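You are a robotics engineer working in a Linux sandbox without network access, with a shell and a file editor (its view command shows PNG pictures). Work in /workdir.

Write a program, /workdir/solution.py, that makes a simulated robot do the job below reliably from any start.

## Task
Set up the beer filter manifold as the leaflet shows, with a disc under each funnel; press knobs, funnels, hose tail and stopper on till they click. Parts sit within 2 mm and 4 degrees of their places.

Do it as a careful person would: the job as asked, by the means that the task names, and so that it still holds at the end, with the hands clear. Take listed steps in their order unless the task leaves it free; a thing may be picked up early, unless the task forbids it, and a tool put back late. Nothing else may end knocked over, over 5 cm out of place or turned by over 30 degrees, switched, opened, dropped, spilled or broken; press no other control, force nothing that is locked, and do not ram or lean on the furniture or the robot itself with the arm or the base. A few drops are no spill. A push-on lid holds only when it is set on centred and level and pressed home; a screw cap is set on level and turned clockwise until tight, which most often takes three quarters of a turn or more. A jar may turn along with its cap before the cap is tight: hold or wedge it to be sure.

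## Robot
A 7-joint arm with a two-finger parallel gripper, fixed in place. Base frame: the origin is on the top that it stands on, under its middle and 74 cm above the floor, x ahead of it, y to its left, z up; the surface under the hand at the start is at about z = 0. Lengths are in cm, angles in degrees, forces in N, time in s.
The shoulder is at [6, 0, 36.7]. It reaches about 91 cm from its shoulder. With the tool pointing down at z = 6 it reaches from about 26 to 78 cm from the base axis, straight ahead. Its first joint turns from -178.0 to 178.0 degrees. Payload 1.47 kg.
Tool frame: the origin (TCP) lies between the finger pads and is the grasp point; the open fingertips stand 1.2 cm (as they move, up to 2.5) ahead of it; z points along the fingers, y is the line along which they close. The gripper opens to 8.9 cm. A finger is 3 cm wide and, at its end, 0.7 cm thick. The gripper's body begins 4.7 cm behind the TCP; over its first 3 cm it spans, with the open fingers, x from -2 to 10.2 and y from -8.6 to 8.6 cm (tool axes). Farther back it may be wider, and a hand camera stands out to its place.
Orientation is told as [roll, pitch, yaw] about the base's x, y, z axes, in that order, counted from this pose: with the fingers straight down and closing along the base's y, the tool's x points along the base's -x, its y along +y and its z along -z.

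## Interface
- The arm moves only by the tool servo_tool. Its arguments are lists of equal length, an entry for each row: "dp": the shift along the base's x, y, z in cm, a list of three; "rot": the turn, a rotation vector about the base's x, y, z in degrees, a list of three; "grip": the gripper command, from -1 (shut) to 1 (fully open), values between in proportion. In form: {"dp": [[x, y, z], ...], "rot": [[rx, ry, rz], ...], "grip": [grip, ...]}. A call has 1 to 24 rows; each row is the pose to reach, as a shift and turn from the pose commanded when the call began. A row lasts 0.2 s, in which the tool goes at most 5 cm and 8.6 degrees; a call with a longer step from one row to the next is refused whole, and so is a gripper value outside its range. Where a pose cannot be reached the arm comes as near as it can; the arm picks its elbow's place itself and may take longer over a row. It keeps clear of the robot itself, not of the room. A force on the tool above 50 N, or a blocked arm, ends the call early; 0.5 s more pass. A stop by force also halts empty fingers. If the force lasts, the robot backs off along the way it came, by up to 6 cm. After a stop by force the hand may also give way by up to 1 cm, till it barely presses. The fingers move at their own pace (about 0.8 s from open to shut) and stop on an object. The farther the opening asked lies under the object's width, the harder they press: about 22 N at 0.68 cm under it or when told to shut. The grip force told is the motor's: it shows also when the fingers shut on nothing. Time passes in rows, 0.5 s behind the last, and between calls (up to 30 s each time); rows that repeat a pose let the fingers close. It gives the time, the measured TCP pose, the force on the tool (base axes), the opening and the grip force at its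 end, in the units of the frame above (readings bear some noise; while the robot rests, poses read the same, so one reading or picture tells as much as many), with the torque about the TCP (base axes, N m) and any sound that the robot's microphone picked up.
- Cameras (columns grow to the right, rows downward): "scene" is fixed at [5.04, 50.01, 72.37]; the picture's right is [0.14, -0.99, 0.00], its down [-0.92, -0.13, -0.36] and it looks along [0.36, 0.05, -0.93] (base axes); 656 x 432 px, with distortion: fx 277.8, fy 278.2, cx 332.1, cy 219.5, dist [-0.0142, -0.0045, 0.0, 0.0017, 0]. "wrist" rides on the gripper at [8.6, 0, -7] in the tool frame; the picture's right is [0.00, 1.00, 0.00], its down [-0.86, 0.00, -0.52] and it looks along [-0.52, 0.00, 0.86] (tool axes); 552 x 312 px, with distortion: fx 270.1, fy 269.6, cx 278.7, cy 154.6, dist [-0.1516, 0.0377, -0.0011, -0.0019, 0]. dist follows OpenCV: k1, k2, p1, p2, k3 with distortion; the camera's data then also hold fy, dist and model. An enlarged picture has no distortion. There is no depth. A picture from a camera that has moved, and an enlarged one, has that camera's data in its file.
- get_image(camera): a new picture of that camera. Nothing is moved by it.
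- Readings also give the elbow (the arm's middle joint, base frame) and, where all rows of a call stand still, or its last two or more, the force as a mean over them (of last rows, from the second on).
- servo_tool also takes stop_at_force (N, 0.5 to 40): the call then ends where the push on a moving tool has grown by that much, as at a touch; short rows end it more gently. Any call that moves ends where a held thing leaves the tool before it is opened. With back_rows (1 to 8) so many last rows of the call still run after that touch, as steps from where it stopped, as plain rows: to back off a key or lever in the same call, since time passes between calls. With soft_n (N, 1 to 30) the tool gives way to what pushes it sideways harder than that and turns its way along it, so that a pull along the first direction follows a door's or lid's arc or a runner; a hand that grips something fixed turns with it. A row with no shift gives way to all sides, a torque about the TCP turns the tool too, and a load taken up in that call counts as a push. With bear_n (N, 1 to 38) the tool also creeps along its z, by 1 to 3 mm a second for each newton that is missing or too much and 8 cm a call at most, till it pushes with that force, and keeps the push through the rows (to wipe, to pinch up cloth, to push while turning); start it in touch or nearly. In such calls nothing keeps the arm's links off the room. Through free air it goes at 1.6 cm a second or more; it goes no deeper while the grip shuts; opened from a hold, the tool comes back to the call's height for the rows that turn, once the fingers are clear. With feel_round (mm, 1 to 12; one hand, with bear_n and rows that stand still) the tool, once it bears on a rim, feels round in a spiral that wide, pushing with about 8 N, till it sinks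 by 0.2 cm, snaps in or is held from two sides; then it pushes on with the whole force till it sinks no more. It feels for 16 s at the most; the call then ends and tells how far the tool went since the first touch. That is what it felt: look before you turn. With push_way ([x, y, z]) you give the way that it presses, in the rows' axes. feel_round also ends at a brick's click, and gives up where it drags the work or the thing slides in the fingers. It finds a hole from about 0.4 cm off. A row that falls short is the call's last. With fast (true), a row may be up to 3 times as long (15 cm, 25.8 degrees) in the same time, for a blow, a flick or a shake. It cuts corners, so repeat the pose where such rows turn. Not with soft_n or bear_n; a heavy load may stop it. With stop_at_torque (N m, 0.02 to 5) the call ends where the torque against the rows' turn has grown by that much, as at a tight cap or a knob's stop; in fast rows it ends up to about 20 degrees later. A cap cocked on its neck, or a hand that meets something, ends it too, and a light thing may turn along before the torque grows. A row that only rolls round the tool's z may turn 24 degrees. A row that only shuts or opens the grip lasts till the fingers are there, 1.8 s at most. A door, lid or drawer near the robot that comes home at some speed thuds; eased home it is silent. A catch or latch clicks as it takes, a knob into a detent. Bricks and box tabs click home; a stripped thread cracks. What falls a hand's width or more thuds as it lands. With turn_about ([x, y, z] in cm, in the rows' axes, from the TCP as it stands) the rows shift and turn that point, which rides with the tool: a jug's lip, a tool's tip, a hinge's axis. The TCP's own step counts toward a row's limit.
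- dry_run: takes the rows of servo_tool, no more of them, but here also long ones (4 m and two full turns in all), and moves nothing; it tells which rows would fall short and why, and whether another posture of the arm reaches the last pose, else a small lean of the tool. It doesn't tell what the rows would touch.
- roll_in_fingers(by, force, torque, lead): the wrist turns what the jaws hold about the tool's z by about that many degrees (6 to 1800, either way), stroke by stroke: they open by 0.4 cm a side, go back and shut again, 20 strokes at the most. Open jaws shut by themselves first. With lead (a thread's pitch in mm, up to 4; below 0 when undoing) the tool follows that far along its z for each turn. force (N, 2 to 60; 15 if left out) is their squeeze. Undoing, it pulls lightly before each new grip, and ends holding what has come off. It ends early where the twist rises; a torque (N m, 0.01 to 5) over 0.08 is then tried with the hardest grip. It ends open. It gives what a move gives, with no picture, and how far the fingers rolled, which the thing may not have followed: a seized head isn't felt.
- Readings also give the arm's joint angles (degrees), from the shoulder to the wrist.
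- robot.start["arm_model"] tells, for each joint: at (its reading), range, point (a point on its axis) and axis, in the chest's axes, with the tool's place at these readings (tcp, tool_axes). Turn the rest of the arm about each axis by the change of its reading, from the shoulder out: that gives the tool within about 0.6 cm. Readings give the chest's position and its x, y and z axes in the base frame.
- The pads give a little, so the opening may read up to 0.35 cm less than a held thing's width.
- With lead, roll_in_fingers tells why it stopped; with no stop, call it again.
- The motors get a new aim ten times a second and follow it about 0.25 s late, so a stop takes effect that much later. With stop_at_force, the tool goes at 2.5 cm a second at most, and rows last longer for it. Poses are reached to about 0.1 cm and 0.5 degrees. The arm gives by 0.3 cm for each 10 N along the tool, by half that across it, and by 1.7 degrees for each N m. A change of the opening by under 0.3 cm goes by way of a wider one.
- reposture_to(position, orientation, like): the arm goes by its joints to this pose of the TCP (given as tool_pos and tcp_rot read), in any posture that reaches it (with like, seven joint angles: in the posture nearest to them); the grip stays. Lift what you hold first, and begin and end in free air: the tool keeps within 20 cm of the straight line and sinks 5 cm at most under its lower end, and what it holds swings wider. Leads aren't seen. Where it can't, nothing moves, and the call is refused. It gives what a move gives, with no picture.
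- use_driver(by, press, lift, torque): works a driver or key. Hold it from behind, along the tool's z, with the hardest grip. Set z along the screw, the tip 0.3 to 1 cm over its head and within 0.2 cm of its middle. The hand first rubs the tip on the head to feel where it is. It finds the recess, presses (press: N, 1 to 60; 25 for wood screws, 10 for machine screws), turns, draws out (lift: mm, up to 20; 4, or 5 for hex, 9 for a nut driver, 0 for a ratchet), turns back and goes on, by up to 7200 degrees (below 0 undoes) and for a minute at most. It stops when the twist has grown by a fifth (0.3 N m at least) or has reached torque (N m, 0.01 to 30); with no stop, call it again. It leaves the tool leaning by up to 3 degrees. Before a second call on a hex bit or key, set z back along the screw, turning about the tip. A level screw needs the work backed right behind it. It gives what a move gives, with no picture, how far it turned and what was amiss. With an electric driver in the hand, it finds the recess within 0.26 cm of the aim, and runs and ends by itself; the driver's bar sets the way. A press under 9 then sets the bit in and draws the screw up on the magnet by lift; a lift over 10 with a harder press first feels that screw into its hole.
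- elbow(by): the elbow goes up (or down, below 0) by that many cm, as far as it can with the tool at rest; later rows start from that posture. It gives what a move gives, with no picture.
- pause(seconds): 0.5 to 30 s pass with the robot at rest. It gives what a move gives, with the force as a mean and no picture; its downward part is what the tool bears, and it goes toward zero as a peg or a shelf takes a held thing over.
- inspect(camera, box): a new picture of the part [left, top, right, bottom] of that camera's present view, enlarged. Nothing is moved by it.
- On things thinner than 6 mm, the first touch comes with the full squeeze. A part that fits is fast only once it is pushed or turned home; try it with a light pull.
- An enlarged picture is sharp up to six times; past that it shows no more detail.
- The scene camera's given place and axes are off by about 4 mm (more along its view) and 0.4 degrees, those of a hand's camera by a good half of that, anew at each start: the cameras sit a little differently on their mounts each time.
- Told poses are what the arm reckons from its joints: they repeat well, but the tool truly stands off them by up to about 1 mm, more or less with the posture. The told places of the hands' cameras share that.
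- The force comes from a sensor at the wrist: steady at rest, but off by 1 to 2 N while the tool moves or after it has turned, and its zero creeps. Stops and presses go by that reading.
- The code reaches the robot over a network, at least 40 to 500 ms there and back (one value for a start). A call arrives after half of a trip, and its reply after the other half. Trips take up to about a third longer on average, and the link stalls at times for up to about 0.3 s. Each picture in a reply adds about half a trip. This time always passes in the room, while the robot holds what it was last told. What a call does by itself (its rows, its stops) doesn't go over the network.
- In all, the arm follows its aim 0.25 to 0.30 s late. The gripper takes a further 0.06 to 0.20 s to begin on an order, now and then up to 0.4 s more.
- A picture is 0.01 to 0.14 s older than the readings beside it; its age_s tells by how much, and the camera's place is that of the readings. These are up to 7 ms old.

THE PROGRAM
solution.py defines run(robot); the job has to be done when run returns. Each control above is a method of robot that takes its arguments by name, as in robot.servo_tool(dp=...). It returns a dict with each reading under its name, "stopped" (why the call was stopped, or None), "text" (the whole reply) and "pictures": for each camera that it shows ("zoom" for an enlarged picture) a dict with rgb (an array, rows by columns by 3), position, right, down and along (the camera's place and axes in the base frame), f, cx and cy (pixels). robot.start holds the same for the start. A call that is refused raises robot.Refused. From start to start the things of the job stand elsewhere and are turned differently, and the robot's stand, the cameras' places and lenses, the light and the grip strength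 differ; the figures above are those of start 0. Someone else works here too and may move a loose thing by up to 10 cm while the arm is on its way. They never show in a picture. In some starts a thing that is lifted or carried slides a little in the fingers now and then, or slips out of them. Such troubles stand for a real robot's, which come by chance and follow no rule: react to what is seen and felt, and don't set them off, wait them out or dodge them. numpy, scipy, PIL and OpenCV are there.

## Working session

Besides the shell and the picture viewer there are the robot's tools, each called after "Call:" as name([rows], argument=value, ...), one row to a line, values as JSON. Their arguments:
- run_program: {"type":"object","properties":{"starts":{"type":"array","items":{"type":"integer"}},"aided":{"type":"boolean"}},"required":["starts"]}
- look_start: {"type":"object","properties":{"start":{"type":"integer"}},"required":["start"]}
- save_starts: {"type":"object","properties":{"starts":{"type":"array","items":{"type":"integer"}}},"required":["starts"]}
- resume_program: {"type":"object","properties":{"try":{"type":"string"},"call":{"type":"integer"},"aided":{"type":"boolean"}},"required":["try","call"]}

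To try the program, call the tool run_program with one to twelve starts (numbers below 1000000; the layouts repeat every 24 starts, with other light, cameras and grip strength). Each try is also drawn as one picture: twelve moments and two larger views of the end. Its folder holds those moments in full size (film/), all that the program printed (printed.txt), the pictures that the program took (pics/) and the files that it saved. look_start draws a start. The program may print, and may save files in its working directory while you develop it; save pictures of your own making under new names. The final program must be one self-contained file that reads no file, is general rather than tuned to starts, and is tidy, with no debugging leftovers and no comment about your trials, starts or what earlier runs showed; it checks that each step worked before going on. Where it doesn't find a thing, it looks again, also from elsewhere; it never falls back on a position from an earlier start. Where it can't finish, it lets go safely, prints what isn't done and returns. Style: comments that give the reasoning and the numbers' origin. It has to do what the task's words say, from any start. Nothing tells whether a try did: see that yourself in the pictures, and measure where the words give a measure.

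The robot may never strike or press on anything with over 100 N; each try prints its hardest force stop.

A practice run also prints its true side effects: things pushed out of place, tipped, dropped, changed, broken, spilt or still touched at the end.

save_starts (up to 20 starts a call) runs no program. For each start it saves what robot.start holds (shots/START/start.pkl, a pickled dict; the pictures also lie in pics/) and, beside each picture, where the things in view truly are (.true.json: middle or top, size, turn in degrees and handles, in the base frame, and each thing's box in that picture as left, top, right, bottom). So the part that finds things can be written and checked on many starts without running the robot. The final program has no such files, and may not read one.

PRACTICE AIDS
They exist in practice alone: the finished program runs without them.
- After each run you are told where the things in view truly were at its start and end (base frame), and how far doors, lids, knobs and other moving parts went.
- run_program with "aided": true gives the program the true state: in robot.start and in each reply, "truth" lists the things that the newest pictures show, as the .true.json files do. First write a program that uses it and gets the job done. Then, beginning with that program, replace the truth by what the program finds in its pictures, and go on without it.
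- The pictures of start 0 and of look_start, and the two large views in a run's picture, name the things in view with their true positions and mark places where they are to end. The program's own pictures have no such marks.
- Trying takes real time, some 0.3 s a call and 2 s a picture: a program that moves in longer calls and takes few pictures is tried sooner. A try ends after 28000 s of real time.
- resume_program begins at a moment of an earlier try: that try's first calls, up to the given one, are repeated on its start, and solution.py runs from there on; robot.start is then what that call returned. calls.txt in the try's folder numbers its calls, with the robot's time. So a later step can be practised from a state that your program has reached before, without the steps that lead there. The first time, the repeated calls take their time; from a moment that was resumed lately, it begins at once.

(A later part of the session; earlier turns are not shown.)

```bash
cd /workdir && cat src/c_parts.py src/e_arm.py
```

```text
class Block:
    """An obstacle: a box, or a cylinder round its own z, and the margin that its doubtful place asks for."""

    def __init__(self, pose, half, margin, is_round=False):
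        self.pose, self.half, self.margin, self.is_round = pose, np.array(half, float), margin, is_round

    def distance(self, points):
        out = np.abs(self.pose.local(points))
        if self.is_round:
            out = np.stack([np.hypot(out[..., 0], out[..., 1]), out[..., 2]], -1) - self.half[1:]
        else:
            out = out - self.half
        return np.linalg.norm(np.maximum(out, 0), axis=-1) + np.minimum(out.max(-1), 0) - self.margin

    def hides(self, points, eye):
        """Which of the points (own frame) does the block hide from the eye?"""
        ways = eye - points + 1e-9
        enter, leave = np.sort([(-self.half - points) / ways, (self.half - points) / ways], axis=0)
        if self.is_round:
            flat = (ways[:, :2] ** 2).sum(1)
            nearest = -(points * ways)[:, :2].sum(1) / flat
            chord = np.sqrt(np.maximum(nearest ** 2 + (self.half[0] ** 2 - (points[:, :2] ** 2).sum(1)) / flat, 0))
            enter[:, 0], leave[:, 0] = nearest - chord, nearest + chord
        return np.minimum(leave.min(1), 1) > np.maximum(enter.max(1), 0)


def screens_near(blocks, point):
    """The blocks that may hide what is round the point, as the camera looks down at 40 degrees or more."""
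    return [(block, block.pose) for block in blocks
            if block.distance(point) < 2 + 1.2 * (block.pose.place[2] + np.abs(block.pose.axes[2]) @ block.half)]


def box(pose, low, high, margin):
    low, high = np.array(low, float), np.array(high, float)
    return Block(pose @ Pose((low + high) / 2), (high - low) / 2, margin)


def drums(pose, sizes, margin):
    """Cylinders round the pose's z, each given by radius, lower end and upper end."""
    return [Block(pose @ Pose((0, 0, (low + high) / 2)), (r, r, (high - low) / 2), margin, True) for r, low, high in sizes]


def placed(balls, poses):
    """The balls at each of the poses: an array of poses by balls by 4."""
    places, axes = np.array([p.place for p in poses]), np.array([p.axes for p in poses])
    centres = balls[:, :3] @ axes.transpose(0, 2, 1) + places[:, None]
    return np.concatenate([centres, np.broadcast_to(balls[:, 3:], centres.shape[:2] + (1,))], -1)


def clearances(balls, blocks):
    """The least gap between each set of balls and each block: an array of sets by blocks."""
    low, high = (balls[..., :3] - balls[..., 3:]).min((0, 1)), (balls[..., :3] + balls[..., 3:]).max((0, 1))
    gaps = np.full((len(balls), len(blocks)), 99.0)
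    for i, block in enumerate(blocks):
        if np.linalg.norm(block.pose.place - np.clip(block.pose.place, low, high)) < np.linalg.norm(block.half) + 5:
            gaps[:, i] = (block.distance(balls[..., :3]) - balls[..., 3]).min(1)
    return gaps


class Kind:
    """A sort of part.

    bulk: cylinders that enclose it (radius, from, to). grips: the stretches that the pads can hold
    (width, from, to), the best first. tilts: the angles of its axis at which it can be left on a table
    (a lid that is left at 65 settles upright).
    rises: the heights at which it may stand upright, on the table, in its rack or on its pedestal.
    entry: how far it goes into or over its seat.
    """

    def __init__(self, name, colour, shape, bulk, grips, tilts, rises, entry, clicks):
        self.name, self.colour, self.shape, self.bulk, self.grips = name, colour, shape, bulk, grips
        self.tilts, self.rises, self.entry, self.clicks = tilts, rises, entry, clicks

    def resting(self, spot, tilt, heading=0.0):
        """Its pose on the table with its middle over the spot and its top leaning toward the heading."""
        axes = turn([0, 0, heading]) @ turn([0, tilt, 0])
        pose = Pose(np.array([spot[0], spot[1], 0.0]) - axes @ self.shape.middle * [1, 1, 0], axes)
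        return pose.shifted(-UP * self.lowest(pose))

    def lowest(self, pose):
        r, z = self.shape.section.T
        return pose.place[2] + (z * pose.axis[2] - r * np.hypot(*pose.axis[:2])).min()

    def middle(self, pose):
        return pose.apply(self.shape.middle)

    def balls(self, least=0.0):
        """Balls (x, y, z, radius) that stand for it, or for what is wider than that radius, in clearance tests."""
        return np.array([[*level(a)[:2] * (r - 0.3), z, 0.3] for r, low, high in self.bulk if r > least
                         for z in np.linspace(low + 0.3, high - 0.3, int((high - low) / 2) + 2) for a in range(0, 360, 45)])


# All sections are in cm, measured from close pictures of the parts from several sides.
KNOB = Kind("valve knob", "green",
            Shape([(0, 1.1), (0.41, 1.1), (0.41, 0.12), (0.53, 0), (1.2, 0), (1.21, 1.87), (1.08, 2), (0, 2)], unseen=(1,), inner=0.6),
            bulk=[(1.2, 0, 2)], grips=[(2.4, 0, 1.9)], tilts=(0, 90, 180), rises=(0,), entry=1.1, clicks=True)
TAIL = Kind("hose tail", "red",
            Shape([(0, 0), (0.5, 0), (0.59, 0.09), (0.59, 1.4), (1.04, 1.4), (1.04, 2.8), (0.56, 2.8), (0.46, 3.5),
                   (0.57, 3.5), (0.46, 4.2), (0.57, 4.2), (0.46, 4.9), (0, 4.9)], unseen=(1, 7, 9)),
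            bulk=[(0.6, 0, 4.9), (1.05, 1.4, 2.8)], grips=[(2.1, 1.4, 2.8), (1.15, 2.9, 4.9), (1.2, 0, 1.3)],
            tilts=(0, 90), rises=(0, 1), entry=1.4, clicks=True)
STOPPER = Kind("stopper", "black",
               Shape([(0, 0), (0.5, 0), (0.59, 0.09), (0.59, 1.4), (1.03, 1.4), (1.03, 3.05), (0.9, 3.2), (0, 3.2)], unseen=(1,)),
               bulk=[(0.6, 0, 1.4), (1.05, 1.4, 3.2)], grips=[(2.1, 1.4, 3.1)], tilts=(0, 90, 180), rises=(0, 1),
               entry=1.4, clicks=True)
HEAD = Kind("filter head", "steel",
            Shape([(0, 0), (0.7, 0), (0.8, 0.1), (0.8, 2.6), (1.4, 2.6), (1.4, 3), (2.4, 4), (2.4, 5.2), (2.31, 5.3),
                   (2.16, 5.3), (2.05, 5.18), (2.05, 4.97), (0, 4.97)], unseen=(1,)),
            bulk=[(0.8, 0, 2.6), (1.7, 2.6, 3.5), (2.4, 3.5, 5.3)], grips=[(4.8, 4, 5.25), (1.6, 0, 2.5)],
            tilts=(0, 70, 90, 180), rises=(0, 1), entry=2.6, clicks=False)
DISC = Kind("disc", "ivory", Shape([(0, 0), (1.98, 0), (1.98, 0.56), (0, 0.6)], inner=1),
            bulk=[(2, 0, 0.6)], grips=[(4.0, 0, 0.6)], tilts=(0,), rises=(1.8, 0), entry=0.3, clicks=False)
FUNNEL = Kind("funnel", "amber",
              Shape([(2.45, 0), (2.89, 0), (2.89, 1.4), (2.47, 1.4), (2.82, 6.8), (2.48, 6.8), (2.15, 1.4), (1.85, 1.4),
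                     (1.85, 1), (2.45, 1)], unseen=(6, 7, 8, 9)),
              bulk=[(2.9, 0, 1.4), (2.8, 1.4, 6.8)], grips=[(5.6, 4.8, 6.8)], tilts=(0, 90, 180), rises=(0,), entry=0.8, clicks=True)
LID = Kind("lid", "blue",
           Shape([(0, 0), (2.29, 0), (2.4, 0.68), (2.9, 0.68), (2.9, 0.9), (2.8, 1), (0.8, 1), (0.8, 2.6), (0.6, 2.8), (0, 2.8)]),
           bulk=[(2.4, 0, 0.7), (2.9, 0.7, 1), (0.8, 1, 2.8)], grips=[(1.6, 1, 2.7), (5.8, 0.65, 1)], tilts=(0, 65, 141, 180), rises=(0,),
           entry=0.7, clicks=False)
KINDS = (KNOB, TAIL, STOPPER, HEAD, DISC, FUNNEL, LID)  # the order of the leaflet's steps

# The manifold's own round fittings, with heights over the table.
SOCKET = Shape([(0, 5.5), (1.4, 5.5), (1.4, 8.2), (1, 8.2), (0.84, 8), (0.84, 5.7), (0, 5.7)], unseen=(1, 5))
PORT = Shape([(0, 5.1), (1.15, 5.1), (1.15, 6.4), (0.78, 6.4), (0.63, 6.24), (0.63, 5.3), (0, 5.3)], unseen=(1, 5))
VALVE = Shape([(0, 2.1), (1.15, 2.1), (1.15, 4.7), (1.05, 4.8), (0.4, 4.8), (0.4, 5.78), (0.28, 5.9), (0, 5.9)])
PIPE = 1.5  # the radius of the pipe that joins them


class Station:
    """A fitting of the manifold, the parts that it takes (kind, height of the foot), and how many are on."""

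    def __init__(self, name, fitting, x, y, takes):
        self.name, self.fitting, self.spot, self.takes, self.filled = name, fitting, np.array([x, y, 0.0]), takes, 0

    def wants(self):
        return self.takes[self.filled][0] if self.filled < len(self.takes) else None

    def seat(self, manifold, layer=None):
        return manifold @ Pose(self.spot + UP * self.takes[self.filled if layer is None else layer][1])

    def pieces(self, manifold):
        return [(self.fitting, manifold @ Pose(self.spot))] + [
            (kind.shape, self.seat(manifold, layer)) for layer, (kind, _) in enumerate(self.takes[:self.filled])]

    def blocks(self, manifold):
        blocks = drums(manifold @ Pose(self.spot), [(self.fitting.radius, 2, 4.8 if self.fitting is VALVE else self.fitting.height)], 0.05)
        if self.fitting is VALVE:
            blocks += drums(manifold @ Pose(self.spot), [(0.4, 4.8, 5.9)], 0.05)
        for layer, (kind, _) in enumerate(self.takes[:self.filled]):
            blocks += drums(self.seat(manifold, layer), kind.bulk, 0.05)
        return blocks


def manifold_stations():
    """The manifold's frame lies on the table under its middle socket, with x toward the red port."""
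    stack = [(HEAD, 5.6), (DISC, 10.58), (FUNNEL, 10.1), (LID, 16.22)]
    columns = (("left", -9.5), ("middle", 0.0), ("right", 9.5))
    return ([Station(f"{name} valve", VALVE, x, -5.2, [(KNOB, 4.8)]) for name, x in columns]
            + [Station("red port", PORT, 15.5, 0, [(TAIL, 5.0)]), Station("black port", PORT, -15.5, 0, [(STOPPER, 5.0)])]
            + [Station(f"{name} socket", SOCKET, x, 0, stack) for name, x in columns])


def manifold_frame_blocks(pose):
    """The pipe, the valves' arms and the two gabled end plates."""
    blocks = [Block(pose @ Pose((0, 0, 3.7), turn([0, 90, 0])), (PIPE, PIPE, 18), 0.1, True)]
    blocks += [box(pose, (x - 0.7, -5, 2.8), (x + 0.7, 0, 4.4), 0.1) for x in (-9.5, 0, 9.5)]
    for x in (-18.1, 18.1):
        blocks += [box(pose, (x - 0.65, -y, 0), (x + 0.65, y, z), 0.1) for y, z in ((2.8, 6.3), (4.4, 5.2), (6.1, 3.6))]
    return blocks


# The robot's mounting plate on its foot, and its column; then the post on the plate's back corner.
ROBOT_STAND = ([box(Pose(), (-14, -13, 6.8), (13.85, 21.65, 10.2), 0.2)] + drums(Pose(), [(11.2, 0, 6.8)], 0.3)
               + drums(Pose(SHOULDER), [(6.5, 10, 36)], 0.5))
POST = drums(Pose((-10, 17, 0)), [(2.5, 10, 150)], 0.5)

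RACKS = ((10.8, 3.6), (5.6, 2.4))  # half the length, and the height, of the heads' rack and of the small one
LEAFLET_SLOPE = np.radians(59.5)


def leaflet_blocks(pose):
    """The leaflet (42 by 35 cm), its prop, and the wall that it stands against."""
    face = pose @ Pose(axes=turn([0, -np.degrees(LEAFLET_SLOPE), 0]))
    return [box(face, (0, -21.1, -2), (35.5, 21.1, 0), 0.8), box(pose, (9, -21.1, 0), (24, 21.1, 15), 0.8),
            box(pose, (3, -21.1, 0), (24, 21.1, 5), 0.8), box(Pose(pose.place), (20, -200, 0), (40, 200, 200), 1.0)]
class Setback(Exception):
    """A step did not work; the job may go on from a fresh look."""


class Refusal(Setback):
    """The robot would not make a move."""


class Dropped(Setback):
    """The held part has left the fingers."""


DOWN = np.diag([-1.0, 1.0, -1.0])  # the tool's axes at roll, pitch and yaw 0
WIDEST = 8.88


def hand(place, heading, lean=0.0):
    """A tool pose with the camera toward the heading and the fingers leaning that way from straight down."""
    return Pose(place, turn([0, 0, heading - 180]) @ DOWN @ turn([0, lean, 0]))


def fingertip(gap):
    """How far the fingertips stand ahead of the TCP: they swing on links 5.5 cm long."""
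    return np.sqrt(5.5 ** 2 - (gap / 2 - 0.85) ** 2) - 3.0


def touching(point, lean, gap):
    """A tool pose with the fingertips on the point: flat, or with their lower corner if they lean."""
    axes = hand(point, 0, lean).axes
    return Pose(point - axes @ [-1.4 * np.sign(lean), 0, fingertip(gap)], axes)


def hand_balls(gap):
    """Balls (x, y, z, radius) in the tool frame that enclose the hand at this opening."""
    tip, y = fingertip(gap), gap / 2
    finger = ([(x, y + 0.35, tip - 0.33, 0.35) for x in (-1.3, -0.65, 0, 0.65, 1.3)]
              + [(x, y + 0.7, tip - back, 0.7) for x in (-1, 0, 1) for back in (1.35, 2.4, 3.5)]
              + [(0, y + out, tip - back, 1.6) for out, back in ((1.5, 4.9), (2.6, 6.0), (3.7, 7.2), (3.2, 8.6))])
    half = finger + [(0, 1, -6.9, 2.3), (0, 3.2, -7, 2.4), (0, 2.5, -10, 3.5), (0, 2, -14, 4.1)]
    middle = ([(9.3, 0, -8.2, 2.6), (6, 0, -11, 1.6), (-4, 0, -9.2, 2.4), (-4, 0, -11.5, 2.4)]  # the camera, and the box on the back
              + [(0, 0, z, 5.2) for z in (-18, -22, -26)])
    return np.array(half + [(x, -side, z, r) for x, side, z, r in half] + middle)


def finger_screens(tool, gap):
    """The fingers as things that hide parts of a picture."""
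    tip = fingertip(gap)
    fingers = [box(tool, (-1.7, low, tip - 7), (1.7, low + 1.8, tip + 0.1), 0) for low in (gap / 2 - 0.05, -gap / 2 - 1.75)]
    links = [box(tool, (-1.7, low, tip - 9), (1.7, low + 5, tip - 3.9), 0) for low in (gap / 2, -gap / 2 - 5)]
    return [(block, block.pose) for block in fingers + links]


class Kinematics:
    """The arm's joints as robot.start tells them."""

    def __init__(self, start):
        model, chest = start["arm_model"], np.array(start["chest position"])
        self.at, self.axes, self.points = np.array(model["at"]), unit(model["axis"]), np.array(model["point"]) + chest
        self.tool = Pose(np.array(model["tcp"]) + chest, Rotation.from_matrix(np.array(model["tool_axes"]).T).as_matrix())
        # A few degrees are kept from each stop; below 30 the elbow is all but straight.
        self.limits = np.array(model["range"]) + [5.0, -5.0]
        self.limits[3] = 30, self.limits[3, 1] + 2

    def forward(self, joints):
        """For rows of joint angles: the tool's places and axes, and the joints' points and axes."""
        axes, shift, points, ways = np.tile(np.eye(3), (len(joints), 1, 1)), np.zeros((len(joints), 3)), [], []
        for j, (way, point) in enumerate(zip(self.axes, self.points)):
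            points.append(axes @ point + shift)
            ways.append(axes @ way)
            axes = axes @ turn(np.outer(joints[:, j] - self.at[j], way))
            shift = points[-1] - axes @ point
        return axes @ self.tool.place + shift, axes @ self.tool.axes, np.stack(points, 1), np.stack(ways, 1)

    def poses(self, joints):
        return [Pose(*both) for both in zip(*self.forward(joints)[:2])]

    def solve(self, poses, seeds=None):
        """Joint angles for each pose, with the elbow up or else near the seeds, and whether they reach it."""
        places, axes = np.array([p.place for p in poses]), np.array([p.axes for p in poses])
        if seeds is None:
            wrists = places - 24 * axes[:, :, 2] - SHOULDER
            base = bearing(wrists.T)
            heading = np.array([bearing(turn(swing(a[:, 2], -UP)) @ a[:, 0]) for a in axes])
            seeds = np.outer(np.ones(len(poses)), [0, 10, 0, 120, 0, 50, 0])
            seeds[:, 0], seeds[:, 6] = base, wrap(base - heading)
        joints = np.array(np.broadcast_to(seeds, (len(poses), 7)), float)
        rest = joints.copy()
        for step in range(45):
            now, now_axes, points, ways = self.forward(joints)
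            # A radian of turn counts like 20 cm, about the hand's length.
            error = np.c_[places - now, 20 * np.radians(turn_vector(axes @ now_axes.transpose(0, 2, 1)))]
            rates = np.concatenate([np.cross(ways, now[:, None] - points), 20 * ways], 2)
            inverse = rates @ np.linalg.inv(rates.transpose(0, 2, 1) @ rates + (9 if step < 15 else 0.5) * np.eye(6))
            wish = np.clip(joints, *(self.limits + [6, -6]).T) - joints
            wish[:, 2] += 0.5 * (rest - joints)[:, 2]
            wish = np.radians(wish) * (step < 35)
            change = wish + np.einsum("nji,ni->nj", inverse, error - np.einsum("nji,nj->ni", rates, wish))
            change = np.degrees(change) / np.maximum(np.abs(change).max(1, keepdims=True) / 0.3, 1)
            joints = np.clip(joints + change, *self.limits.T)
        return joints, np.linalg.norm(error, axis=1) < 0.1

    def link_balls(self, joints):
        """Balls along the forearm, from the elbow to the wrist."""
        points = self.forward(joints)[2]
        centres = np.stack([points[:, 3] + (points[:, 5] - points[:, 3]) * t for t in np.linspace(0, 1, 6)], 1)
        return np.concatenate([centres, np.full(centres.shape[:2] + (1,), 7.5)], 2)


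def through(corners, step):
    """Poses that lead from the first corner straight through the others, at most that many cm and 6 degrees apart."""
    poses = []
    for a, b in zip(corners, corners[1:]):
        shift, spin = b.place - a.place, turn_vector(b.axes @ a.axes.T)
        count = int(np.ceil(max(np.linalg.norm(shift) / step, np.linalg.norm(spin) / 6) - 1e-6))
        poses += [Pose(a.place + shift * t, turn(spin * t) @ a.axes) for t in np.linspace(0, 1, count + 1)[1:]]
    return poses


class Arm:
    """The robot's controls, with the pose last commanded, the latest readings and the sounds heard.

    Tool and aim are true poses: the robot's own, told and command, with the offset that the joints' zeros make in this posture.
    """

    def __init__(self, robot):
        self.robot, self.kinematics, self.rig, self.sounds = robot, Kinematics(robot.start), Rig(), []
        self.grip, self.load, self.is_still = 1.0, None, True
        self.note(robot.start)
        self.command, self.lens = self.told, robot.start["pictures"]["wrist"]
        self.mount = self.tool.inverse() @ Pose(self.lens["position"], np.array([self.lens[k] for k in ("right", "down", "along")]).T)

    @property
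    def tool(self):
        return self.offset @ self.told

    @property
    def aim(self):
        return self.offset @ self.command

    def note(self, reading):
        if "tool_pos" in reading:
            self.told = Pose(reading["tool_pos"], Rotation.from_euler("xyz", reading["tcp_rot"], degrees=True).as_matrix() @ DOWN)
            self.joints, self.gap = np.array(reading["joint angles"]), reading["finger_gap"]
            self.offset = self.offset_at(self.joints)
        self.sounds += re.findall(r"snap|pop", " ".join(re.findall(r"heard:.*", reading["text"])))
        return reading

    def offset_at(self, joints):
        true, reckoned = self.kinematics.poses(np.array([joints + self.rig.zeros, joints]))
        return true @ reckoned.inverse()

    def run(self, control, command, **arguments):
        """Make a call that should end with that pose commanded; True if it ran to its end."""
        try:
            stopped = self.note(getattr(self.robot, control)(**arguments))["stopped"]
        except self.robot.Refused as refusal:
            raise Refusal(f"a move was refused: {refusal}") from refusal
        self.is_still = control != "reposture_to"  # the arm is still settling when that call returns
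        if stopped and "on the row's line" in stopped:
            start, way = self.command, command.place - self.command.place
            share = np.clip((self.told.place - start.place) @ way / max(way @ way, 1e-9), 0, 1)
            self.command = start.turned(share * turn_vector(command.axes @ start.axes.T), start.place).shifted(share * way)
        else:
            self.command = self.told if stopped or "bear_n" in arguments else command
        if self.load and self.gap < 0.7:  # no part is that thin
            self.load = None
            raise Dropped("it slipped out of the fingers")
        return not stopped

    def rows(self, poses, **options):
        for first in range(0, len(poses), 24):
            batch = poses[first:first + 24]
            if not self.run("servo_tool", self.offset.inverse() @ batch[-1], **self.steps(batch), **options):
                return False
        return True

    def steps(self, poses):
        commands = [self.offset.inverse() @ pose for pose in poses]
        return dict(dp=[(pose.place - self.command.place).tolist() for pose in commands], grip=[self.grip] * len(poses),
                    rot=[turn_vector(pose.axes @ self.command.axes.T).tolist() for pose in commands])

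    def line(self, goal, step=2.0, **options):
        """Go straight to the goal, by that many cm a row; True if nothing stopped the tool."""
        return self.rows(through([self.aim, goal], step), **options)

    def shift(self, by, step=2.0, **options):
        return self.line(self.aim.shifted(by), step, **options)

    def trim(self, goal, within=0.04):
        """Work off what the motors leave between the told pose and a goal close by."""
        for _ in range(3):
            miss, twist = goal.place - self.tool.place, turn_vector(goal.axes @ self.tool.axes.T)
            if np.linalg.norm(miss) < within and np.linalg.norm(twist) < 0.5:
                break
            self.line(self.aim.turned(twist, self.aim.place).shifted(miss), 0.5)

    def can_reach(self, goal):
        poses = through([self.aim, goal], 4) or [goal]
        return "fall short" not in self.note(self.robot.dry_run(**self.steps(poses)))["text"]

    def feel_round(self, force):
        """Bear down with that force and feel, in a spiral 4 mm wide, for the way in."""
        self.rows([self.aim] * 3, bear_n=force, feel_round=4, push_way=[0, 0, -1])

    def lowest(self):
        """The height of the hand's lowest point."""
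        balls = placed(hand_balls(self.gap), [self.tool])[0]
        return (balls[:, 2] - balls[:, 3]).min()

    def has_clicked(self):
        """Was the last sound that of a part going home, and not that of one coming off?"""
        return self.sounds[-1:] == ["snap"]

    def open_to(self, gap):
        self.grip = float(np.clip(2 * gap / WIDEST - 1, -1, 1))
        self.rows([self.aim])

    def by_joints(self, joints, goal):
        pose = self.offset_at(joints).inverse() @ goal
        # Yaw first, so that roll and pitch come out right for a level hand too.
        yaw = bearing((pose.axes @ DOWN)[:, 0])
        rest = turn(-yaw * UP) @ pose.axes @ DOWN
        angles = [bearing([rest[1, 1], -rest[1, 2]]), bearing([rest[0, 0], -rest[2, 0]]), yaw]
        return self.run("reposture_to", pose, position=pose.place.tolist(), orientation=np.array(angles).tolist(), like=joints.tolist())

    def held(self):
        """The pose of the part in the fingers."""
        return self.tool @ self.load.tool.inverse()

    def load_pieces(self):
        return [(self.load.kind.shape, self.held())] if self.load else []

    def camera(self, tool=None):
        return (tool or self.tool) @ self.mount @ self.rig.error

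    def enlarged(self, corners):
        if not self.is_still:
            self.run("pause", self.command, seconds=0.5)
        picture = self.note(self.robot.inspect(camera="wrist", box=[int(c) for c in corners]))["pictures"]["zoom"]
        points, ways = self.kinematics.forward(self.joints[None])[2:]
        # Taking the camera's pose from the tool's keeps pictures and moves in one frame.
        return View(picture, self.tool @ self.mount, self.rig, finger_screens(self.tool, self.gap), list(zip(points[0], ways[0])))

    def close_view(self, points, room):
        """An enlarged picture of the points, with that much room (cm) round each."""
        lens, size = self.lens, np.array(self.lens["rgb"].shape[1::-1])
        around = (np.reshape(points, (-1, 1, 3)) + room * np.vstack([np.eye(3), -np.eye(3)])).reshape(-1, 3)
        seen = self.camera().local(around)
        seen = np.c_[np.clip(seen[:, :2] / np.maximum(seen[:, 2:], 1), -1.3, 1.3), np.ones(len(seen))]
        matrix = np.array([[lens["f"], 0, lens["cx"]], [0, lens["fy"], lens["cy"]], [0, 0, 1]])
        pixels = cv2.projectPoints(seen, np.zeros(3), np.zeros(3), matrix, np.array(lens["dist"], float))[0][:, 0]
        # The picture keeps the camera's proportions, and is sharp up to six times.
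        half = size / 2 * np.clip((np.ptp(pixels, axis=0) / size).max(), 1 / 5, 1)
        middle = np.clip((pixels.min(0) + pixels.max(0)) / 2, half, size - half)
        return self.enlarged([*(middle - half), *(middle + half)])
```

```bash
cd /workdir && cat src/f_plan.py src/g_bench.py
```

```text
TABLE = box(Pose(), (-200, -200, -10), (200, 200, 0), 0)
CLUTTER = box(Pose(), (-200, -200, -10), (200, 200, 5), 0)  # ways keep above this, in case a part has been moved
TOUCH = 4.0  # N: the force reading is off by up to 2 while the tool moves
ROOM = 1.3  # how much wider than a part the fingers open for it
LEANS = [0] + [sign * lean for lean in (6, 13, 25, 40, 55, 70, 90, 115, 135, 155) for sign in (1, -1)]
JOINT_STEPS = np.array([2, 2, 2, 2, 4, 4, 6.0])  # degrees by which each joint moves the hand some 2 cm
LOOK_BACK = 10.0  # from this far behind a grasp, the part shows in the middle of the picture
HOVER = 3.0  # a carried part arrives this high over its seat's rim, as it may have slid down in the fingers


class Grasp:
    """A way to hold a part: the tool's pose in the part's frame, the width between the pads, and its worth."""

    def __init__(self, kind, tool, width, worth=0.0):
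        self.kind, self.tool, self.width, self.worth = kind, tool, width, worth

    def balls(self):
        """The held part, in the tool's frame."""
        return placed(self.kind.balls(), [self.tool.inverse()])[0]


def working_hand(width):
    """The hand both shut on that width and opened for it."""
    return np.vstack([hand_balls(width), hand_balls(width + ROOM)])


def spun(pose, degrees):
    """The same place and axis, turned about that axis by so much from where its y is level."""
    return Pose(pose.place, turn(UP * bearing(pose.axis)) @ turn([0, angle(pose.axis, UP), 0]) @ turn(UP * degrees))


def room(tools, balls, blocks):
    """The least gap that the balls keep from the blocks, at each of the tool's poses."""
    return clearances(placed(balls, tools), blocks).min(1)


def grasps(kind, lean, ends):
    """The grasps with the fingers at this lean to the part's axis that fit at both ends of a trip.

    An end is the part's pose there, the blocks that are there whichever way the hand is turned, and the gap to keep.
    """
    axes, depths = hand((0, 0, 0), 0, lean).axes, np.arange(-0.5, 1.6, 0.05)
    for (rank, (width, low, high)), x in itertools.product(enumerate(kind.grips), (0, -0.6, 0.6, -1.1, 1.1, -1.3, 1.3) if lean else [0]):
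        # The middle of the gripped stretch comes at x on the pad (3 cm wide), and at some depth from the tip.
        along = np.linspace(low - high, high - low, 21) / 2
        cover = np.minimum(1.5 - np.abs(x + along * axes[2, 0]), depths[:, None] - along * axes[2, 2])
        firmness = np.clip(cover / 0.5, 0, 1).mean(1) * (high - low)
        tools = [Pose(UP * (low + high) / 2 - axes @ [x, 0, fingertip(width) - depth], axes) for depth in depths]
        spare = room(tools, hand_balls(width + 0.8), drums(Pose(), kind.bulk, 0.1))
        for pose, blocks, gap in ends:
            sides = [room([frame @ tool for tool in tools], working_hand(width), blocks) for frame in (spun(pose, 0), spun(pose, 180))]
            spare = np.minimum(spare, np.maximum(*sides) - gap)
        # Pad that is left beyond the stretch keeps hold of a part that slides.
        reserve = depths + (high - low) / 2 * abs(axes[2, 2])
        worth = np.sqrt(firmness) + 0.3 * np.minimum(spare, 0.3) + 0.2 * np.minimum(reserve, 1.6)
        worth[(spare < 0) | (firmness < min(0.25, (high - low) ** 2 / 6))] = -np.inf
        # A part that is held askew or at the pad's edge turns more easily when it is pressed.
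        doubt = 1.2 * rank + 0.2 * abs(x) + (0.25 + 0.007 * abs(lean) if lean else 0)
        if np.isfinite(worth.max()):
            yield Grasp(kind, tools[worth.argmax()], width, worth.max() - doubt)


def backed(tool, distance):
    """The tool drawn back from a grasp, between its own way and straight up, with the part between the fingers' planes."""
    return tool.shifted(distance * unit(UP - tool.axes[:, 1] * tool.axes[2, 1] - tool.axis))


def outward(tool):
    """The level direction in which the open fingers come off a part, toward the camera's side."""
    return level(bearing(tool.axes[:, 1]) + 90)


def comes_free(kind, pose, slide, blocks):
    """Can the part be slid that way and then lifted, without getting deeper into any block than it is?"""
    shifts = [slide * share for share in (0, 0.3, 0.6, 1)] + [slide + up * UP for up in (0.7, 1.5, 3, 4.5, 6)]
    gaps = clearances(placed(kind.balls(), [pose.shifted(shift) for shift in shifts]), blocks)
    # A block that it is deep in is a rack, and out of a rack's hole it comes straight up and in no other way.
    return np.where(gaps[0] < -0.9, not slide.any(), gaps.min(0) > np.minimum(gaps[0], 0) - 0.25).all()


def is_near(a, b):
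    return np.linalg.norm(a.place - b.place) < 2 and np.trace(a.axes.T @ b.axes) > 2.8  # turned by under 26 degrees


class Stance:
    """A pose to work at, the pose and joints with which the arm arrives for it, the room round the hand, and its worth."""

    def __init__(self, tool, arrival, joints, gap, worth):
        self.tool, self.arrival, self.joints, self.gap, self.worth = tool, arrival, joints, gap, worth
        self.slide = np.zeros(3)  # how the hand draws a part out from under something before it lifts it


class Trip:
    """How a part gets to a goal: the grasp, and the stances in which it is taken and left."""

    def __init__(self, thing, goal, grasp, pick, place):
        self.thing, self.goal, self.grasp, self.pick, self.place = thing, goal, grasp, pick, place
        self.worth, self.station = grasp.worth + pick.worth + place.worth, None


class Planner:
    """Chooses poses and ways that the arm reaches and that keep clear of the blocks."""

    def __init__(self, arm):
        self.arm, self.kinematics, self.failed = arm, arm.kinematics, []

    def forearm_room(self, joints, blocks):
        return clearances(self.kinematics.link_balls(joints), [block for block in blocks if block not in ROBOT_STAND] + [TABLE]).min(1)

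    def best(self, ways, balls, blocks, least, merits=0.0):
        """Of the ways (each a list of tool poses, from the work to where the arm arrives), the best stance, if any."""
        if not ways:
            return None
        gaps = room([pose for way in ways for pose in way], balls, blocks).reshape(len(ways), -1).min(1)
        worth = 0.5 * np.minimum(gaps, 1) + 0.08 * np.minimum(gaps, 4) + merits
        worth -= [sum(is_near(way[0], tool) or is_near(way[-1], tool) for tool in self.failed) for way in ways]
        chosen = np.flatnonzero(gaps > least)
        if not len(chosen):
            return None
        joints, reached = self.kinematics.solve([ways[i][-1] for i in chosen])
        deepest, also = self.kinematics.solve([ways[i][0] for i in chosen], joints)
        low, high = self.kinematics.limits.T
        play = np.minimum(np.minimum(joints, deepest) - low, high - np.maximum(joints, deepest)).min(1)
        worth = worth[chosen] + 0.02 * np.minimum(play, 15) - np.abs(joints - self.arm.joints).sum(1) / 2500 - np.abs(joints[:, 2]) / 300
        worth[~reached | ~also | (self.forearm_room(deepest, blocks) < 0.5) | (np.abs(deepest - joints).max(1) > 40)] = -np.inf
        i = worth.argmax()
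        way = ways[chosen[i]]
        return Stance(way[0], way[-1], joints[i], gaps[chosen[i]], worth[i]) if np.isfinite(worth[i]) else None

    def stance(self, pose, grasp, blocks, taking=False, slide=0.0):
        """The best turn of the hand round the part's axis, to bring the part to that pose or to take it from there."""
        kind, balls = grasp.kind, working_hand(grasp.width)
        tools = [spun(pose, a) @ grasp.tool for a in range(0, 360, 10)]
        tools = [tool for tool, gap in zip(tools, room(tools, balls, [TABLE]))
                 if gap > 0.1 and tool.axis[2] < 0.05 and abs(tool.axes[2, 1]) < 0.36]
        if tools:
            tools = [tool for tool, gap in zip(tools, room(tools, balls, blocks))
                     if gap > 0 and (not slide or comes_free(kind, pose, slide * outward(tool), blocks))]
        ways, merits, screens = [], [], screens_near(blocks, pose.place) if taking and tools else []
        for tool in tools:
            out = tool.shifted(slide * outward(tool))
            arrival = backed(out, LOOK_BACK) if taking else out.shifted(UP * (kind.entry + HOVER))
            ways.append([tool, tool.shifted(slide / 2 * outward(tool))] + [out.shifted(UP * up) for up in (0, 1.5, 3.5, 6)]
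                        + [backed(out, far) for far in (2, 4.5, 7)] + [arrival])
            is_hidden = is_screened(kind.middle(pose)[None] + 0.4 * UP, self.arm.camera(backed(out, 4)).place, screens)[0]
            merits.append(-0.5 * (angle(tool.axis, -UP) / 60) ** 1.5 - 1.5 * abs(tool.axes[2, 1]) - 0.5 * is_hidden)
        stance = self.best(ways, balls, blocks, 0.0, np.array(merits))
        if stance:
            stance.slide = slide * outward(stance.tool)
        return stance

    def trip(self, thing, goal, seat_blocks, blocks, slide=0.0):
        """The best trip that brings the part to the goal, or None."""
        if not slide and not comes_free(thing.kind, thing.pose, np.zeros(3), blocks):
            return None
        # A disc on the table is so thin that the fingertips have to come closer to it.
        ends, best = [(thing.pose, [TABLE], 0.12 if thing.kind is DISC else 0.2), (goal, seat_blocks + [TABLE], 0.1)], None
        if apart(thing.middle, goal.place) < 3:
            ends.append((thing.pose, seat_blocks + [TABLE], 0.02))
        for lean in LEANS:
            for grasp in grasps(thing.kind, lean, ends):
                # No two stances are worth more than 2 together.
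                pick = (best is None or grasp.worth + 2 > best.worth) and self.stance(thing.pose, grasp, blocks + seat_blocks, True, slide)
                place = pick and self.stance(goal, grasp, blocks)
                if place and (best is None or grasp.worth + pick.worth + place.worth > best.worth):
                    best = Trip(thing, goal, grasp, pick, place)
            if best and lean <= 0 and angle(thing.pose.axis, goal.axis) < 5 and min(best.pick.gap, best.place.gap) > 0.3:
                break
        return best

    def viewpoint(self, point, distance, heading, blocks, lean=15):
        """A stance from which the point shows above the fingers, as near that heading and lean as may be."""
        ways, merits, lines = [], [], []
        for swerve, slant, far in itertools.product(range(-180, 180, 20), {lean, 5, 30}, (distance, distance + 8)):
            tool = hand((0, 0, 0), heading + swerve, slant)
            camera = self.arm.camera(tool)
            sight = far * camera.axes @ unit([0, -0.2, 1])
            ways.append([tool.shifted(point - sight - camera.place)])
            merits.append(-abs(swerve) / 100 - abs(slant - lean) / 50 - (far - distance) / 20)
            lines.append(np.c_[point - np.outer(np.linspace(0.3, 1, 15), sight), np.ones(15)])
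        hidden = clearances(np.array(lines), blocks).min(1) < 0
        return self.best(ways, self.swept(), blocks + [TABLE], 2.0, np.array(merits) - 3 * hidden)

    def swept(self):
        balls = hand_balls(max(self.arm.gap, 0))
        return np.vstack([balls, self.arm.load.balls()]) if self.arm.load else balls

    def spare_room(self, poses, ends, blocks):
        """By how much the hand and its load keep more than 3 cm from the blocks, at each pose of a way between two ends."""
        gaps, places = room([*ends, *poses], self.swept(), blocks + [CLUTTER]), np.array([pose.place for pose in poses])
        # Close to either end there is only as much room as the end itself has.
        wanted = np.min([gap - 0.3 + 0.25 * np.linalg.norm(places - end.place, axis=1) for end, gap in zip(ends, gaps)], axis=0)
        return gaps[2:] - np.minimum(wanted, 3)

    def room_along(self, corners, blocks):
        """The room to spare on a way that runs straight, in joint angles, from corner to corner."""
        joints = np.vstack([np.linspace(a, b, int((np.abs(b - a) / JOINT_STEPS).max()) + 2) for a, b in zip(corners, corners[1:])])
        poses, forearm = self.kinematics.poses(joints), self.forearm_room(joints, blocks)
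        return min(self.spare_room(poses, (poses[0], poses[-1]), blocks).min(), forearm.min() - min(1, forearm[0], forearm[-1]) + 0.3)

    def way(self, goal, joints, blocks):
        """Joint angles of the corners of the lowest clear way from here to the goal."""
        start, best = self.arm.joints, (-np.inf, None)
        for height in (0, 13, 18, 24, 31, 38, 45):
            for inward in (False, True):
                ends = [Pose([*end.place[:2], max(end.place[2], height)], end.axes) for end in (self.arm.tool, goal)]
                if inward:
                    radii = [apart(end.place, SHOULDER) for end in ends]
                    ends = [end.shifted(level(bearing(end.place - SHOULDER)) * (np.clip(r, 36, 46) - r)) for end, r in zip(ends, radii)]
                tops = self.kinematics.solve(ends, np.array([start, joints]))[0]  # as near as the arm comes will do
                corners = [start, *[top for top, end in zip(tops, (start, joints)) if np.abs(top - end).max() > 2], joints]
                spare = self.room_along(corners, blocks)
                if spare >= 0:
                    return corners
                best = max(best, (spare, corners), key=lambda pair: pair[0])
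        if best[0] < -1.5:
            # From a little higher up, or to another goal, there may be one.
            self.failed.append(goal)
            self.arm.shift(6 * UP, 1.0, stop_at_force=TOUCH)
            raise Setback("there is no clear way")
        return best[1]

    def travel(self, goal, joints, blocks):
        corners = self.way(goal, joints, blocks)
        # In pieces, so that the arm's own way between them keeps to the one that was checked; short ones keep a load slow.
        piece = JOINT_STEPS * (6 if self.arm.load else 22)
        steps = np.vstack([np.linspace(a, b, int((np.abs(b - a) / piece).max()) + 2)[1:] for a, b in zip(corners, corners[1:])])
        for step, pose in zip(steps, self.kinematics.poses(steps)[:-1] + [goal]):
            try:
                arrived = self.arm.by_joints(step, pose)
            except Refusal:
                # It found no way past itself. On the same way in rows, it picks its elbow's place anew.
                arrived = self.arm.rows(self.kinematics.poses(np.linspace(self.arm.joints, step, 72))[1:-1] + [pose])
            if not arrived:
                self.failed.append(goal)
                raise Setback("the arm was stopped on its way")

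    def carry(self, lane, goal, joints, blocks):
        """Bring the load to the goal above the lane's points, slowly and as low as is clear. False if that can't be done.

        A part that slips out then lands close by, and gently.
        """
        arm = self.arm
        length = np.cumsum([0, *np.linalg.norm(np.diff(lane, axis=0), axis=1)])
        shares = np.linspace(0, 1, int(max(length[-1] / 1.9, abs(joints - arm.joints)[3:].max() / 5)) + 2)
        points = np.array([np.interp(shares * length[-1], length, column) for column in lane.T]).T
< truncated lines 247-251 >
...)
        clear = self.spare_room([pose.shifted(z * UP) for pose in flat for z in heights], (arm.aim, goal), blocks).reshape(len(flat), -1) >= 0
        needed = [arm.aim.place[2], *heights[clear.argmax(1)][1:-1], goal.place[2]]
        # It climbs and sinks no more steeply than 2 in 1, except over the ends.
        climbs = (needed - 2 * np.abs(shares - shares[:, None]) * max(length[-1], len(shares) / 2)).max(1)
        poses = [pose.shifted(z * UP) for pose, z in zip(flat, climbs)]
        seeds[:, 0] += swerves
        postures, reached = self.kinematics.solve(poses, seeds)
        # In rows the arm picks its elbow's place itself, so the forearm needs room to spare.
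        if not (clear.any(1) & reached).all() or self.forearm_room(postures, blocks).min() < 2 or np.abs(np.diff(postures, axis=0)).max() > 25:
            return False
        return arm.rows(through([arm.aim, *poses], 2.0)) and arm.line(goal)
UNEXPLORED = box(Pose(), (-200, -200, 0), (200, 200, 31), 0)  # nothing on the table is taller than the leaflet


def ground_room(spots, blocks):
    """How far each spot on the table, and the air above it, is from the blocks."""
    return room([Pose(spot) for spot in spots], np.array([[0, 0, z, 0] for z in (1, 4, 8, 16)], float), blocks)


class Bench:
    """What is known of the table and the things on it, and the looks that keep it up to date."""

    def __init__(self, arm, planner):
        self.arm, self.planner, self.stations, self.manifold = arm, planner, manifold_stations(), None
        self.fixtures, self.racks, self.loose, self.doubted = [UNEXPLORED], [], [], []
        self.table, self.home, self.sweeps = None, None, 0  # home is where the manifold was first measured

    def surroundings(self, *but):
        loose = [block for thing in self.loose if thing not in but for block in thing.blocks()]
        return ROBOT_STAND + POST + self.fixtures + self.racks + loose

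    def manifold_blocks(self, pose, *but):
        return manifold_frame_blocks(pose) + [block for station in self.stations if station not in but for block in station.blocks(pose)]

    def blocks(self, *but):
        return self.surroundings(*but) + (self.manifold_blocks(self.manifold, *but) if self.manifold else [])

    def can_shift(self, shift):
        """Can the manifold be drawn that way without meeting anything or leaving the table?"""
        points = np.array(list(itertools.product(np.arange(-18.6, 19), np.arange(-6, 6.1), np.arange(0.4, 19, 1.5))))
        points = points[np.min([block.distance(points) for block in self.manifold_blocks(Pose())], axis=0) < 0]
        balls = placed(np.c_[points, np.full(len(points), 0.7)], [self.manifold.shifted(shift * t) for t in np.linspace(0, 1, 12)])
        gaps = clearances(balls, self.surroundings())
        return (gaps.min(0) > np.minimum(gaps[0] - 0.1, 0.3)).all() and self.table.distance(balls[-1, :, :3]).max() < -3

    def pieces(self):
        return [piece for station in self.stations for piece in station.pieces(Pose())]

    def missing(self, kind):
        """How many parts of the kind are neither on the manifold nor known to be on the table."""
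        wanted = sum(taken is kind for station in self.stations for taken, _ in station.takes[station.filled:])
        return wanted - sum(thing.kind is kind for thing in self.loose)

    def go(self, pose, joints):
        if not (self.arm.load and self.planner.carry(self.lane(self.arm.aim.place, pose.place), pose, joints, self.blocks())):
            self.planner.travel(pose, joints, self.blocks())

    def lane(self, start, end):
        """Points on the table from start to end, where a part that slipped out would be easiest to get back."""
        spots = np.array([(x, y, 0.0) for x, y in grid(range(-9, 73, 3), range(-66, 67, 3)) if 24 < apart((x, y), SHOULDER) < 68])
        spots = np.vstack([start * [1, 1, 0], end * [1, 1, 0], spots])
        stand, manifold, anything = (ground_room(spots, blocks) for blocks in (ROBOT_STAND, manifold_frame_blocks(self.manifold), self.blocks()))
        # What rolls off the table or under the robot's plate is lost, and what rolls under the pipe nearly so.
        lost = np.maximum(np.minimum(-self.table.distance(spots), stand), 0)
        risk = 1 + 40 * np.exp(-lost / 5) + 12 * np.exp(-manifold / 4) + 4 * np.exp(-anything / 3)
        lengths = cdist(spots, spots) + 1e-3
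        # Longer steps are a last resort, for ends beyond the grid.
        costs = lengths * (risk + risk[:, None]) * np.where(lengths < 7, 1, lengths)
        before, chosen = dijkstra(costs, indices=1, return_predecessors=True)[1], [0]
        while chosen[-1] != 1:
            chosen.append(before[chosen[-1]])
        return spots[chosen]

    def views_of(self, point, span, distance, headings, lean=15):
        """Pictures of the point and that much (cm) round it, from as near those headings as may be."""
        views = []
        for heading in headings:
            stance = self.planner.viewpoint(point, distance, heading, self.blocks(), lean)
            if stance is None:
                raise Setback("there is nowhere to look from")
            self.go(stance.arrival, stance.joints)
            views.append(self.arm.close_view(point, span))
        return views

    def sweep(self):
        """Pictures of all the table within reach, from an arc round the robot that differs from the last one."""
        radius, offset = ((40, 0), (44, 9), (38, -5))[self.sweeps % 3]
        views, size = [], np.tile(self.arm.lens["rgb"].shape[1::-1], 2)
        self.sweeps += 1
        for i, heading in enumerate(offset + np.arange(-108, 109, 18) * (1 if self.arm.joints[0] < 0 else -1)):
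            tool = hand(SHOULDER + radius * level(heading) + 45 * UP, heading + 90, 18)
            self.go(tool, self.arm.kinematics.solve([tool])[0][0])
            self.fixtures, self.racks, self.loose = [UNEXPLORED], [], []
            # The picture's wide side lies along the reach. Its inner half needs only every other stop.
            views += [self.arm.enlarged(size * [left, 0.045, left + 0.507, 0.552]) for left in (0.428, 0.138)[:2 - i % 2]]
        return views

    def survey(self):
        """Find everything afresh."""
        if self.home is None:
            self.arm.rig = Rig()
        chart = Chart(self.sweep())
        balance(self.arm.rig, chart.views)
        table = find_table(chart)
        leaflet, manifold = find_leaflet(chart, table), find_manifold(chart, self.pieces())
        if self.home is None:
            manifold = calibrate(self.arm.rig, chart.views, self.pieces(), manifold)
        manifold, score = fit(chart.views, self.pieces(), manifold, (0.5, 0.5, FIXED), (FIXED, FIXED, 1), 0.4)
        if leaflet is None or score < LIKELY:
            raise Setback("the leaflet or the manifold did not show")
        self.manifold, self.table, self.fixtures = manifold, table, leaflet_blocks(leaflet)
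        self.racks = find_racks(chart, self.blocks())
        self.add_parts(chart)
        if self.home is None:
            # Close views from all sides tell the camera's mounting and the joints' zeros, which the fine work rests on.
            middle, outward = manifold.place + 8 * UP, bearing(manifold.place - SHOULDER)
            views = self.views_of(middle, 7, 16, outward + np.array([0, 90, -90, 180]), lean=0)
            views += self.views_of(middle, 9, 18, outward + np.array([90, -90]), lean=30)
            self.manifold = calibrate(self.arm.rig, views + chart.views, self.pieces(), manifold)
            if match(views, [(shape, self.manifold @ own) for shape, own in self.pieces()]) < (SURE if self.sweeps < 3 else LIKELY):
                raise Setback("the views of the manifold did not agree")
            self.home = self.manifold

    def add_parts(self, chart, near=None):
        # Those that are easiest to tell come first, and rule out their places for the others.
        for kind in (FUNNEL, LID, DISC, KNOB, TAIL, HEAD, STOPPER):
            if self.missing(kind) > 0:
                for thing in find_parts(chart, kind, self.missing(kind), self.table, self.blocks(), self.racks, near, self.doubted):
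                    self.loose.append(thing)
                    self.fixtures += thing.stand()

    def look_round(self, point):
        """Bring the loose parts near the point up to date."""
        spot = np.array([point[0], point[1], 2.0])
        views = self.views_of(spot, 15, 38, bearing(spot - SHOULDER) + np.array([70, 0, -70]))
        for thing in [thing for thing in self.loose if apart(thing.middle, spot) < 12]:
            seen = refine(views, thing, self.blocks(thing), 0.5)
            if seen.score < SURE or not seen.is_like(thing, 0.7):
                self.loose.remove(thing)
        self.add_parts(Chart(views), spot)

    def look_under(self):
        """Look aslant under the pipe and under the robot's plate, where a small part may have rolled."""
        side = bearing(self.manifold.axes[:, 1])
        looks = [(self.manifold.apply([x, 0, 1]), side + back) for back in (0, 180) for x in (-13, -4.7, 4.7, 13)]
        looks += [(np.array([x, y, 1.0]), heading) for x, y, heading in ((13, -6, 0), (13, 6, 0), (12, 18, 30), (3, 20, 90), (-8, 20, 80))]
        views = []
        for point, heading in looks:
            with contextlib.suppress(Setback):
                views += self.views_of(point, 8, 26, [heading], lean=-25)
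        self.add_parts(Chart(views))

    def close_look(self, thing):
        """The part as it shows from here, or None if it isn't where it was."""
        view, blocks = self.arm.close_view(thing.middle, thing.kind.shape.bound + 1.2), self.blocks(thing)
        screens = screens_near(blocks, thing.middle)
        if not thing.shows_in(view, screens):
            return thing
        # From afar, the two ends of a knob or a stopper look alike. A disc's ends are alike.
        poses = [thing.pose] + [thing.pose.turned(180 * thing.pose.axes[:, 0], thing.middle)] * (thing.kind is not DISC)
        guesses = [thing] + [scan(view.reduced(thing.middle, 12), thing.kind, pose, 1.5, screens) for pose in poses]
        seen = max((refine([view], guess, blocks) for guess in guesses), key=lambda other: other.score + 0.05 * other.is_like(thing, 9, 90))
        return grounded(seen, view.camera.place, 0.35) if seen.score > LIKELY else None

    def realign(self, spot):
        """Correct the manifold's place and turn by a wide view round that spot of it, as work may have shifted it."""
        about, held = spot + 6 * UP, self.arm.load_pieces()
        views = [self.arm.close_view(self.manifold.apply(about), 14)]
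        guess = slid(views, self.pieces(), self.manifold, about, held)[0]
        pose, score = fit(views, self.pieces(), guess, (0.5, 0.5, FIXED), (FIXED, FIXED, 1), 0.4, about, held)
        if score > max(LIKELY, 0.1 + match(views, [(shape, self.manifold @ own) for shape, own in self.pieces()], held)):
            self.manifold = pose

    def locate(self, station, view):
        """Correct the manifold's place by what the view shows of the station; False if it isn't there."""
        held, about = self.arm.load_pieces(), station.seat(Pose()).place
        pose, score = max((fit([view], station.pieces(Pose()), self.manifold, (0.5, 0.5, FIXED), [FIXED] * 3, reach, about, held)
                           for reach in (0.3, 0.9)), key=lambda pair: pair[1])
        if score > LIKELY:
            self.manifold = pose
        return score > LIKELY

    def is_unmoved(self, station):
        """Does the manifold round the station still show where it was measured?"""
        view = self.arm.close_view(station.seat(self.manifold).place, 12)
        pieces = [piece for other in self.stations if apart(other.spot, station.spot) < 12 for piece in other.pieces(self.manifold)]
        return match([view], pieces, self.arm.load_pieces()) > 0.25

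    def on_station(self, station, layer, views):
        """The station's part of that layer as the views show it, in its seat or on its rim, and whether it is seated."""
        kind, seat = station.takes[layer][0], station.seat(self.manifold, layer)
        screens, middle = station.pieces(self.manifold)[:layer + 1] + self.arm.load_pieces(), kind.middle(seat)
        # It may be in, on top of the rim, or caught on one side. The seat's own rings would mislead a fit from one start.
        caught = [seat.shifted(UP * kind.entry / 2).turned(6 * level(a), middle) for a in range(0, 360, 60)]
        coarse = views[0].reduced(middle, 20)
        guesses = sorted((scan(coarse, kind, pose, 1.5, screens) for pose in [seat, seat.shifted(UP * kind.entry), *caught]),
                         key=lambda guess: -guess.score)
        fits = [fit(views, [(kind.shape, Pose())], pose, [0.5] * 3, [turns] * 3, 0.25, kind.shape.middle, screens)
                for pose, turns in [(seat, 1), (seat, 5)] + [(guess.pose, 5) for guess in guesses[:4]]]
        things = [Thing(kind, pose, score * max(colour_match(view, kind, pose) for view in views)) for pose, score in fits]

        def is_seated(thing):
            # Caught on one side, a part tilts by 5 degrees or more. Its size tells its height only roughly,
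            # so its place is read off at the seat's height.
            spot = views[0].at_height(views[0].pixels(thing.middle), middle[2])
            return thing.score > LIKELY and thing.tilt < 2.5 and abs(thing.middle[2] - middle[2]) < kind.entry / 2 and apart(spot, middle) < 0.35

        best = max(things, key=lambda thing: thing.score + 0.06 * is_seated(thing))
        return best, is_seated(best)

    def is_ready(self, station, view):
        """Does the view show a socket's next seat free, and the part that it is on in its place?"""
        layer = station.filled
        return station.fitting is not SOCKET or (self.on_station(station, layer, [view])[0].score < SURE
                                                 and (layer == 0 or self.on_station(station, layer - 1, [view])[1]))

    def inspect(self, station, layer):
        """Go and look at the station's part of that layer from two sides, aslant, so that a tilt shows."""
        kind, seat = station.takes[layer][0], station.seat(self.manifold, layer)
        headings = bearing(self.arm.tool.axes[:, 1]) + np.array([90, 180])
        views = self.views_of(kind.middle(seat), kind.shape.bound + 1.5, 19 + kind.shape.height / 2, headings, lean=-10)
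        self.realign(station.spot)
        return self.on_station(station, layer, views[::-1])

    def clear_ground(self, near, *but):
        """The spot within easy reach, and well in from the table's edge, that has most room round it."""
        spots = np.array([SHOULDER + r * level(a) for r in range(38, 58, 4) for a in range(-100, 101, 4)])
        spots = spots[self.table.distance(spots) < -13]
        return spots[np.argmax(np.minimum(ground_room(spots, self.blocks(*but)), 13) - 0.06 * np.linalg.norm(spots - near, axis=1))]
```

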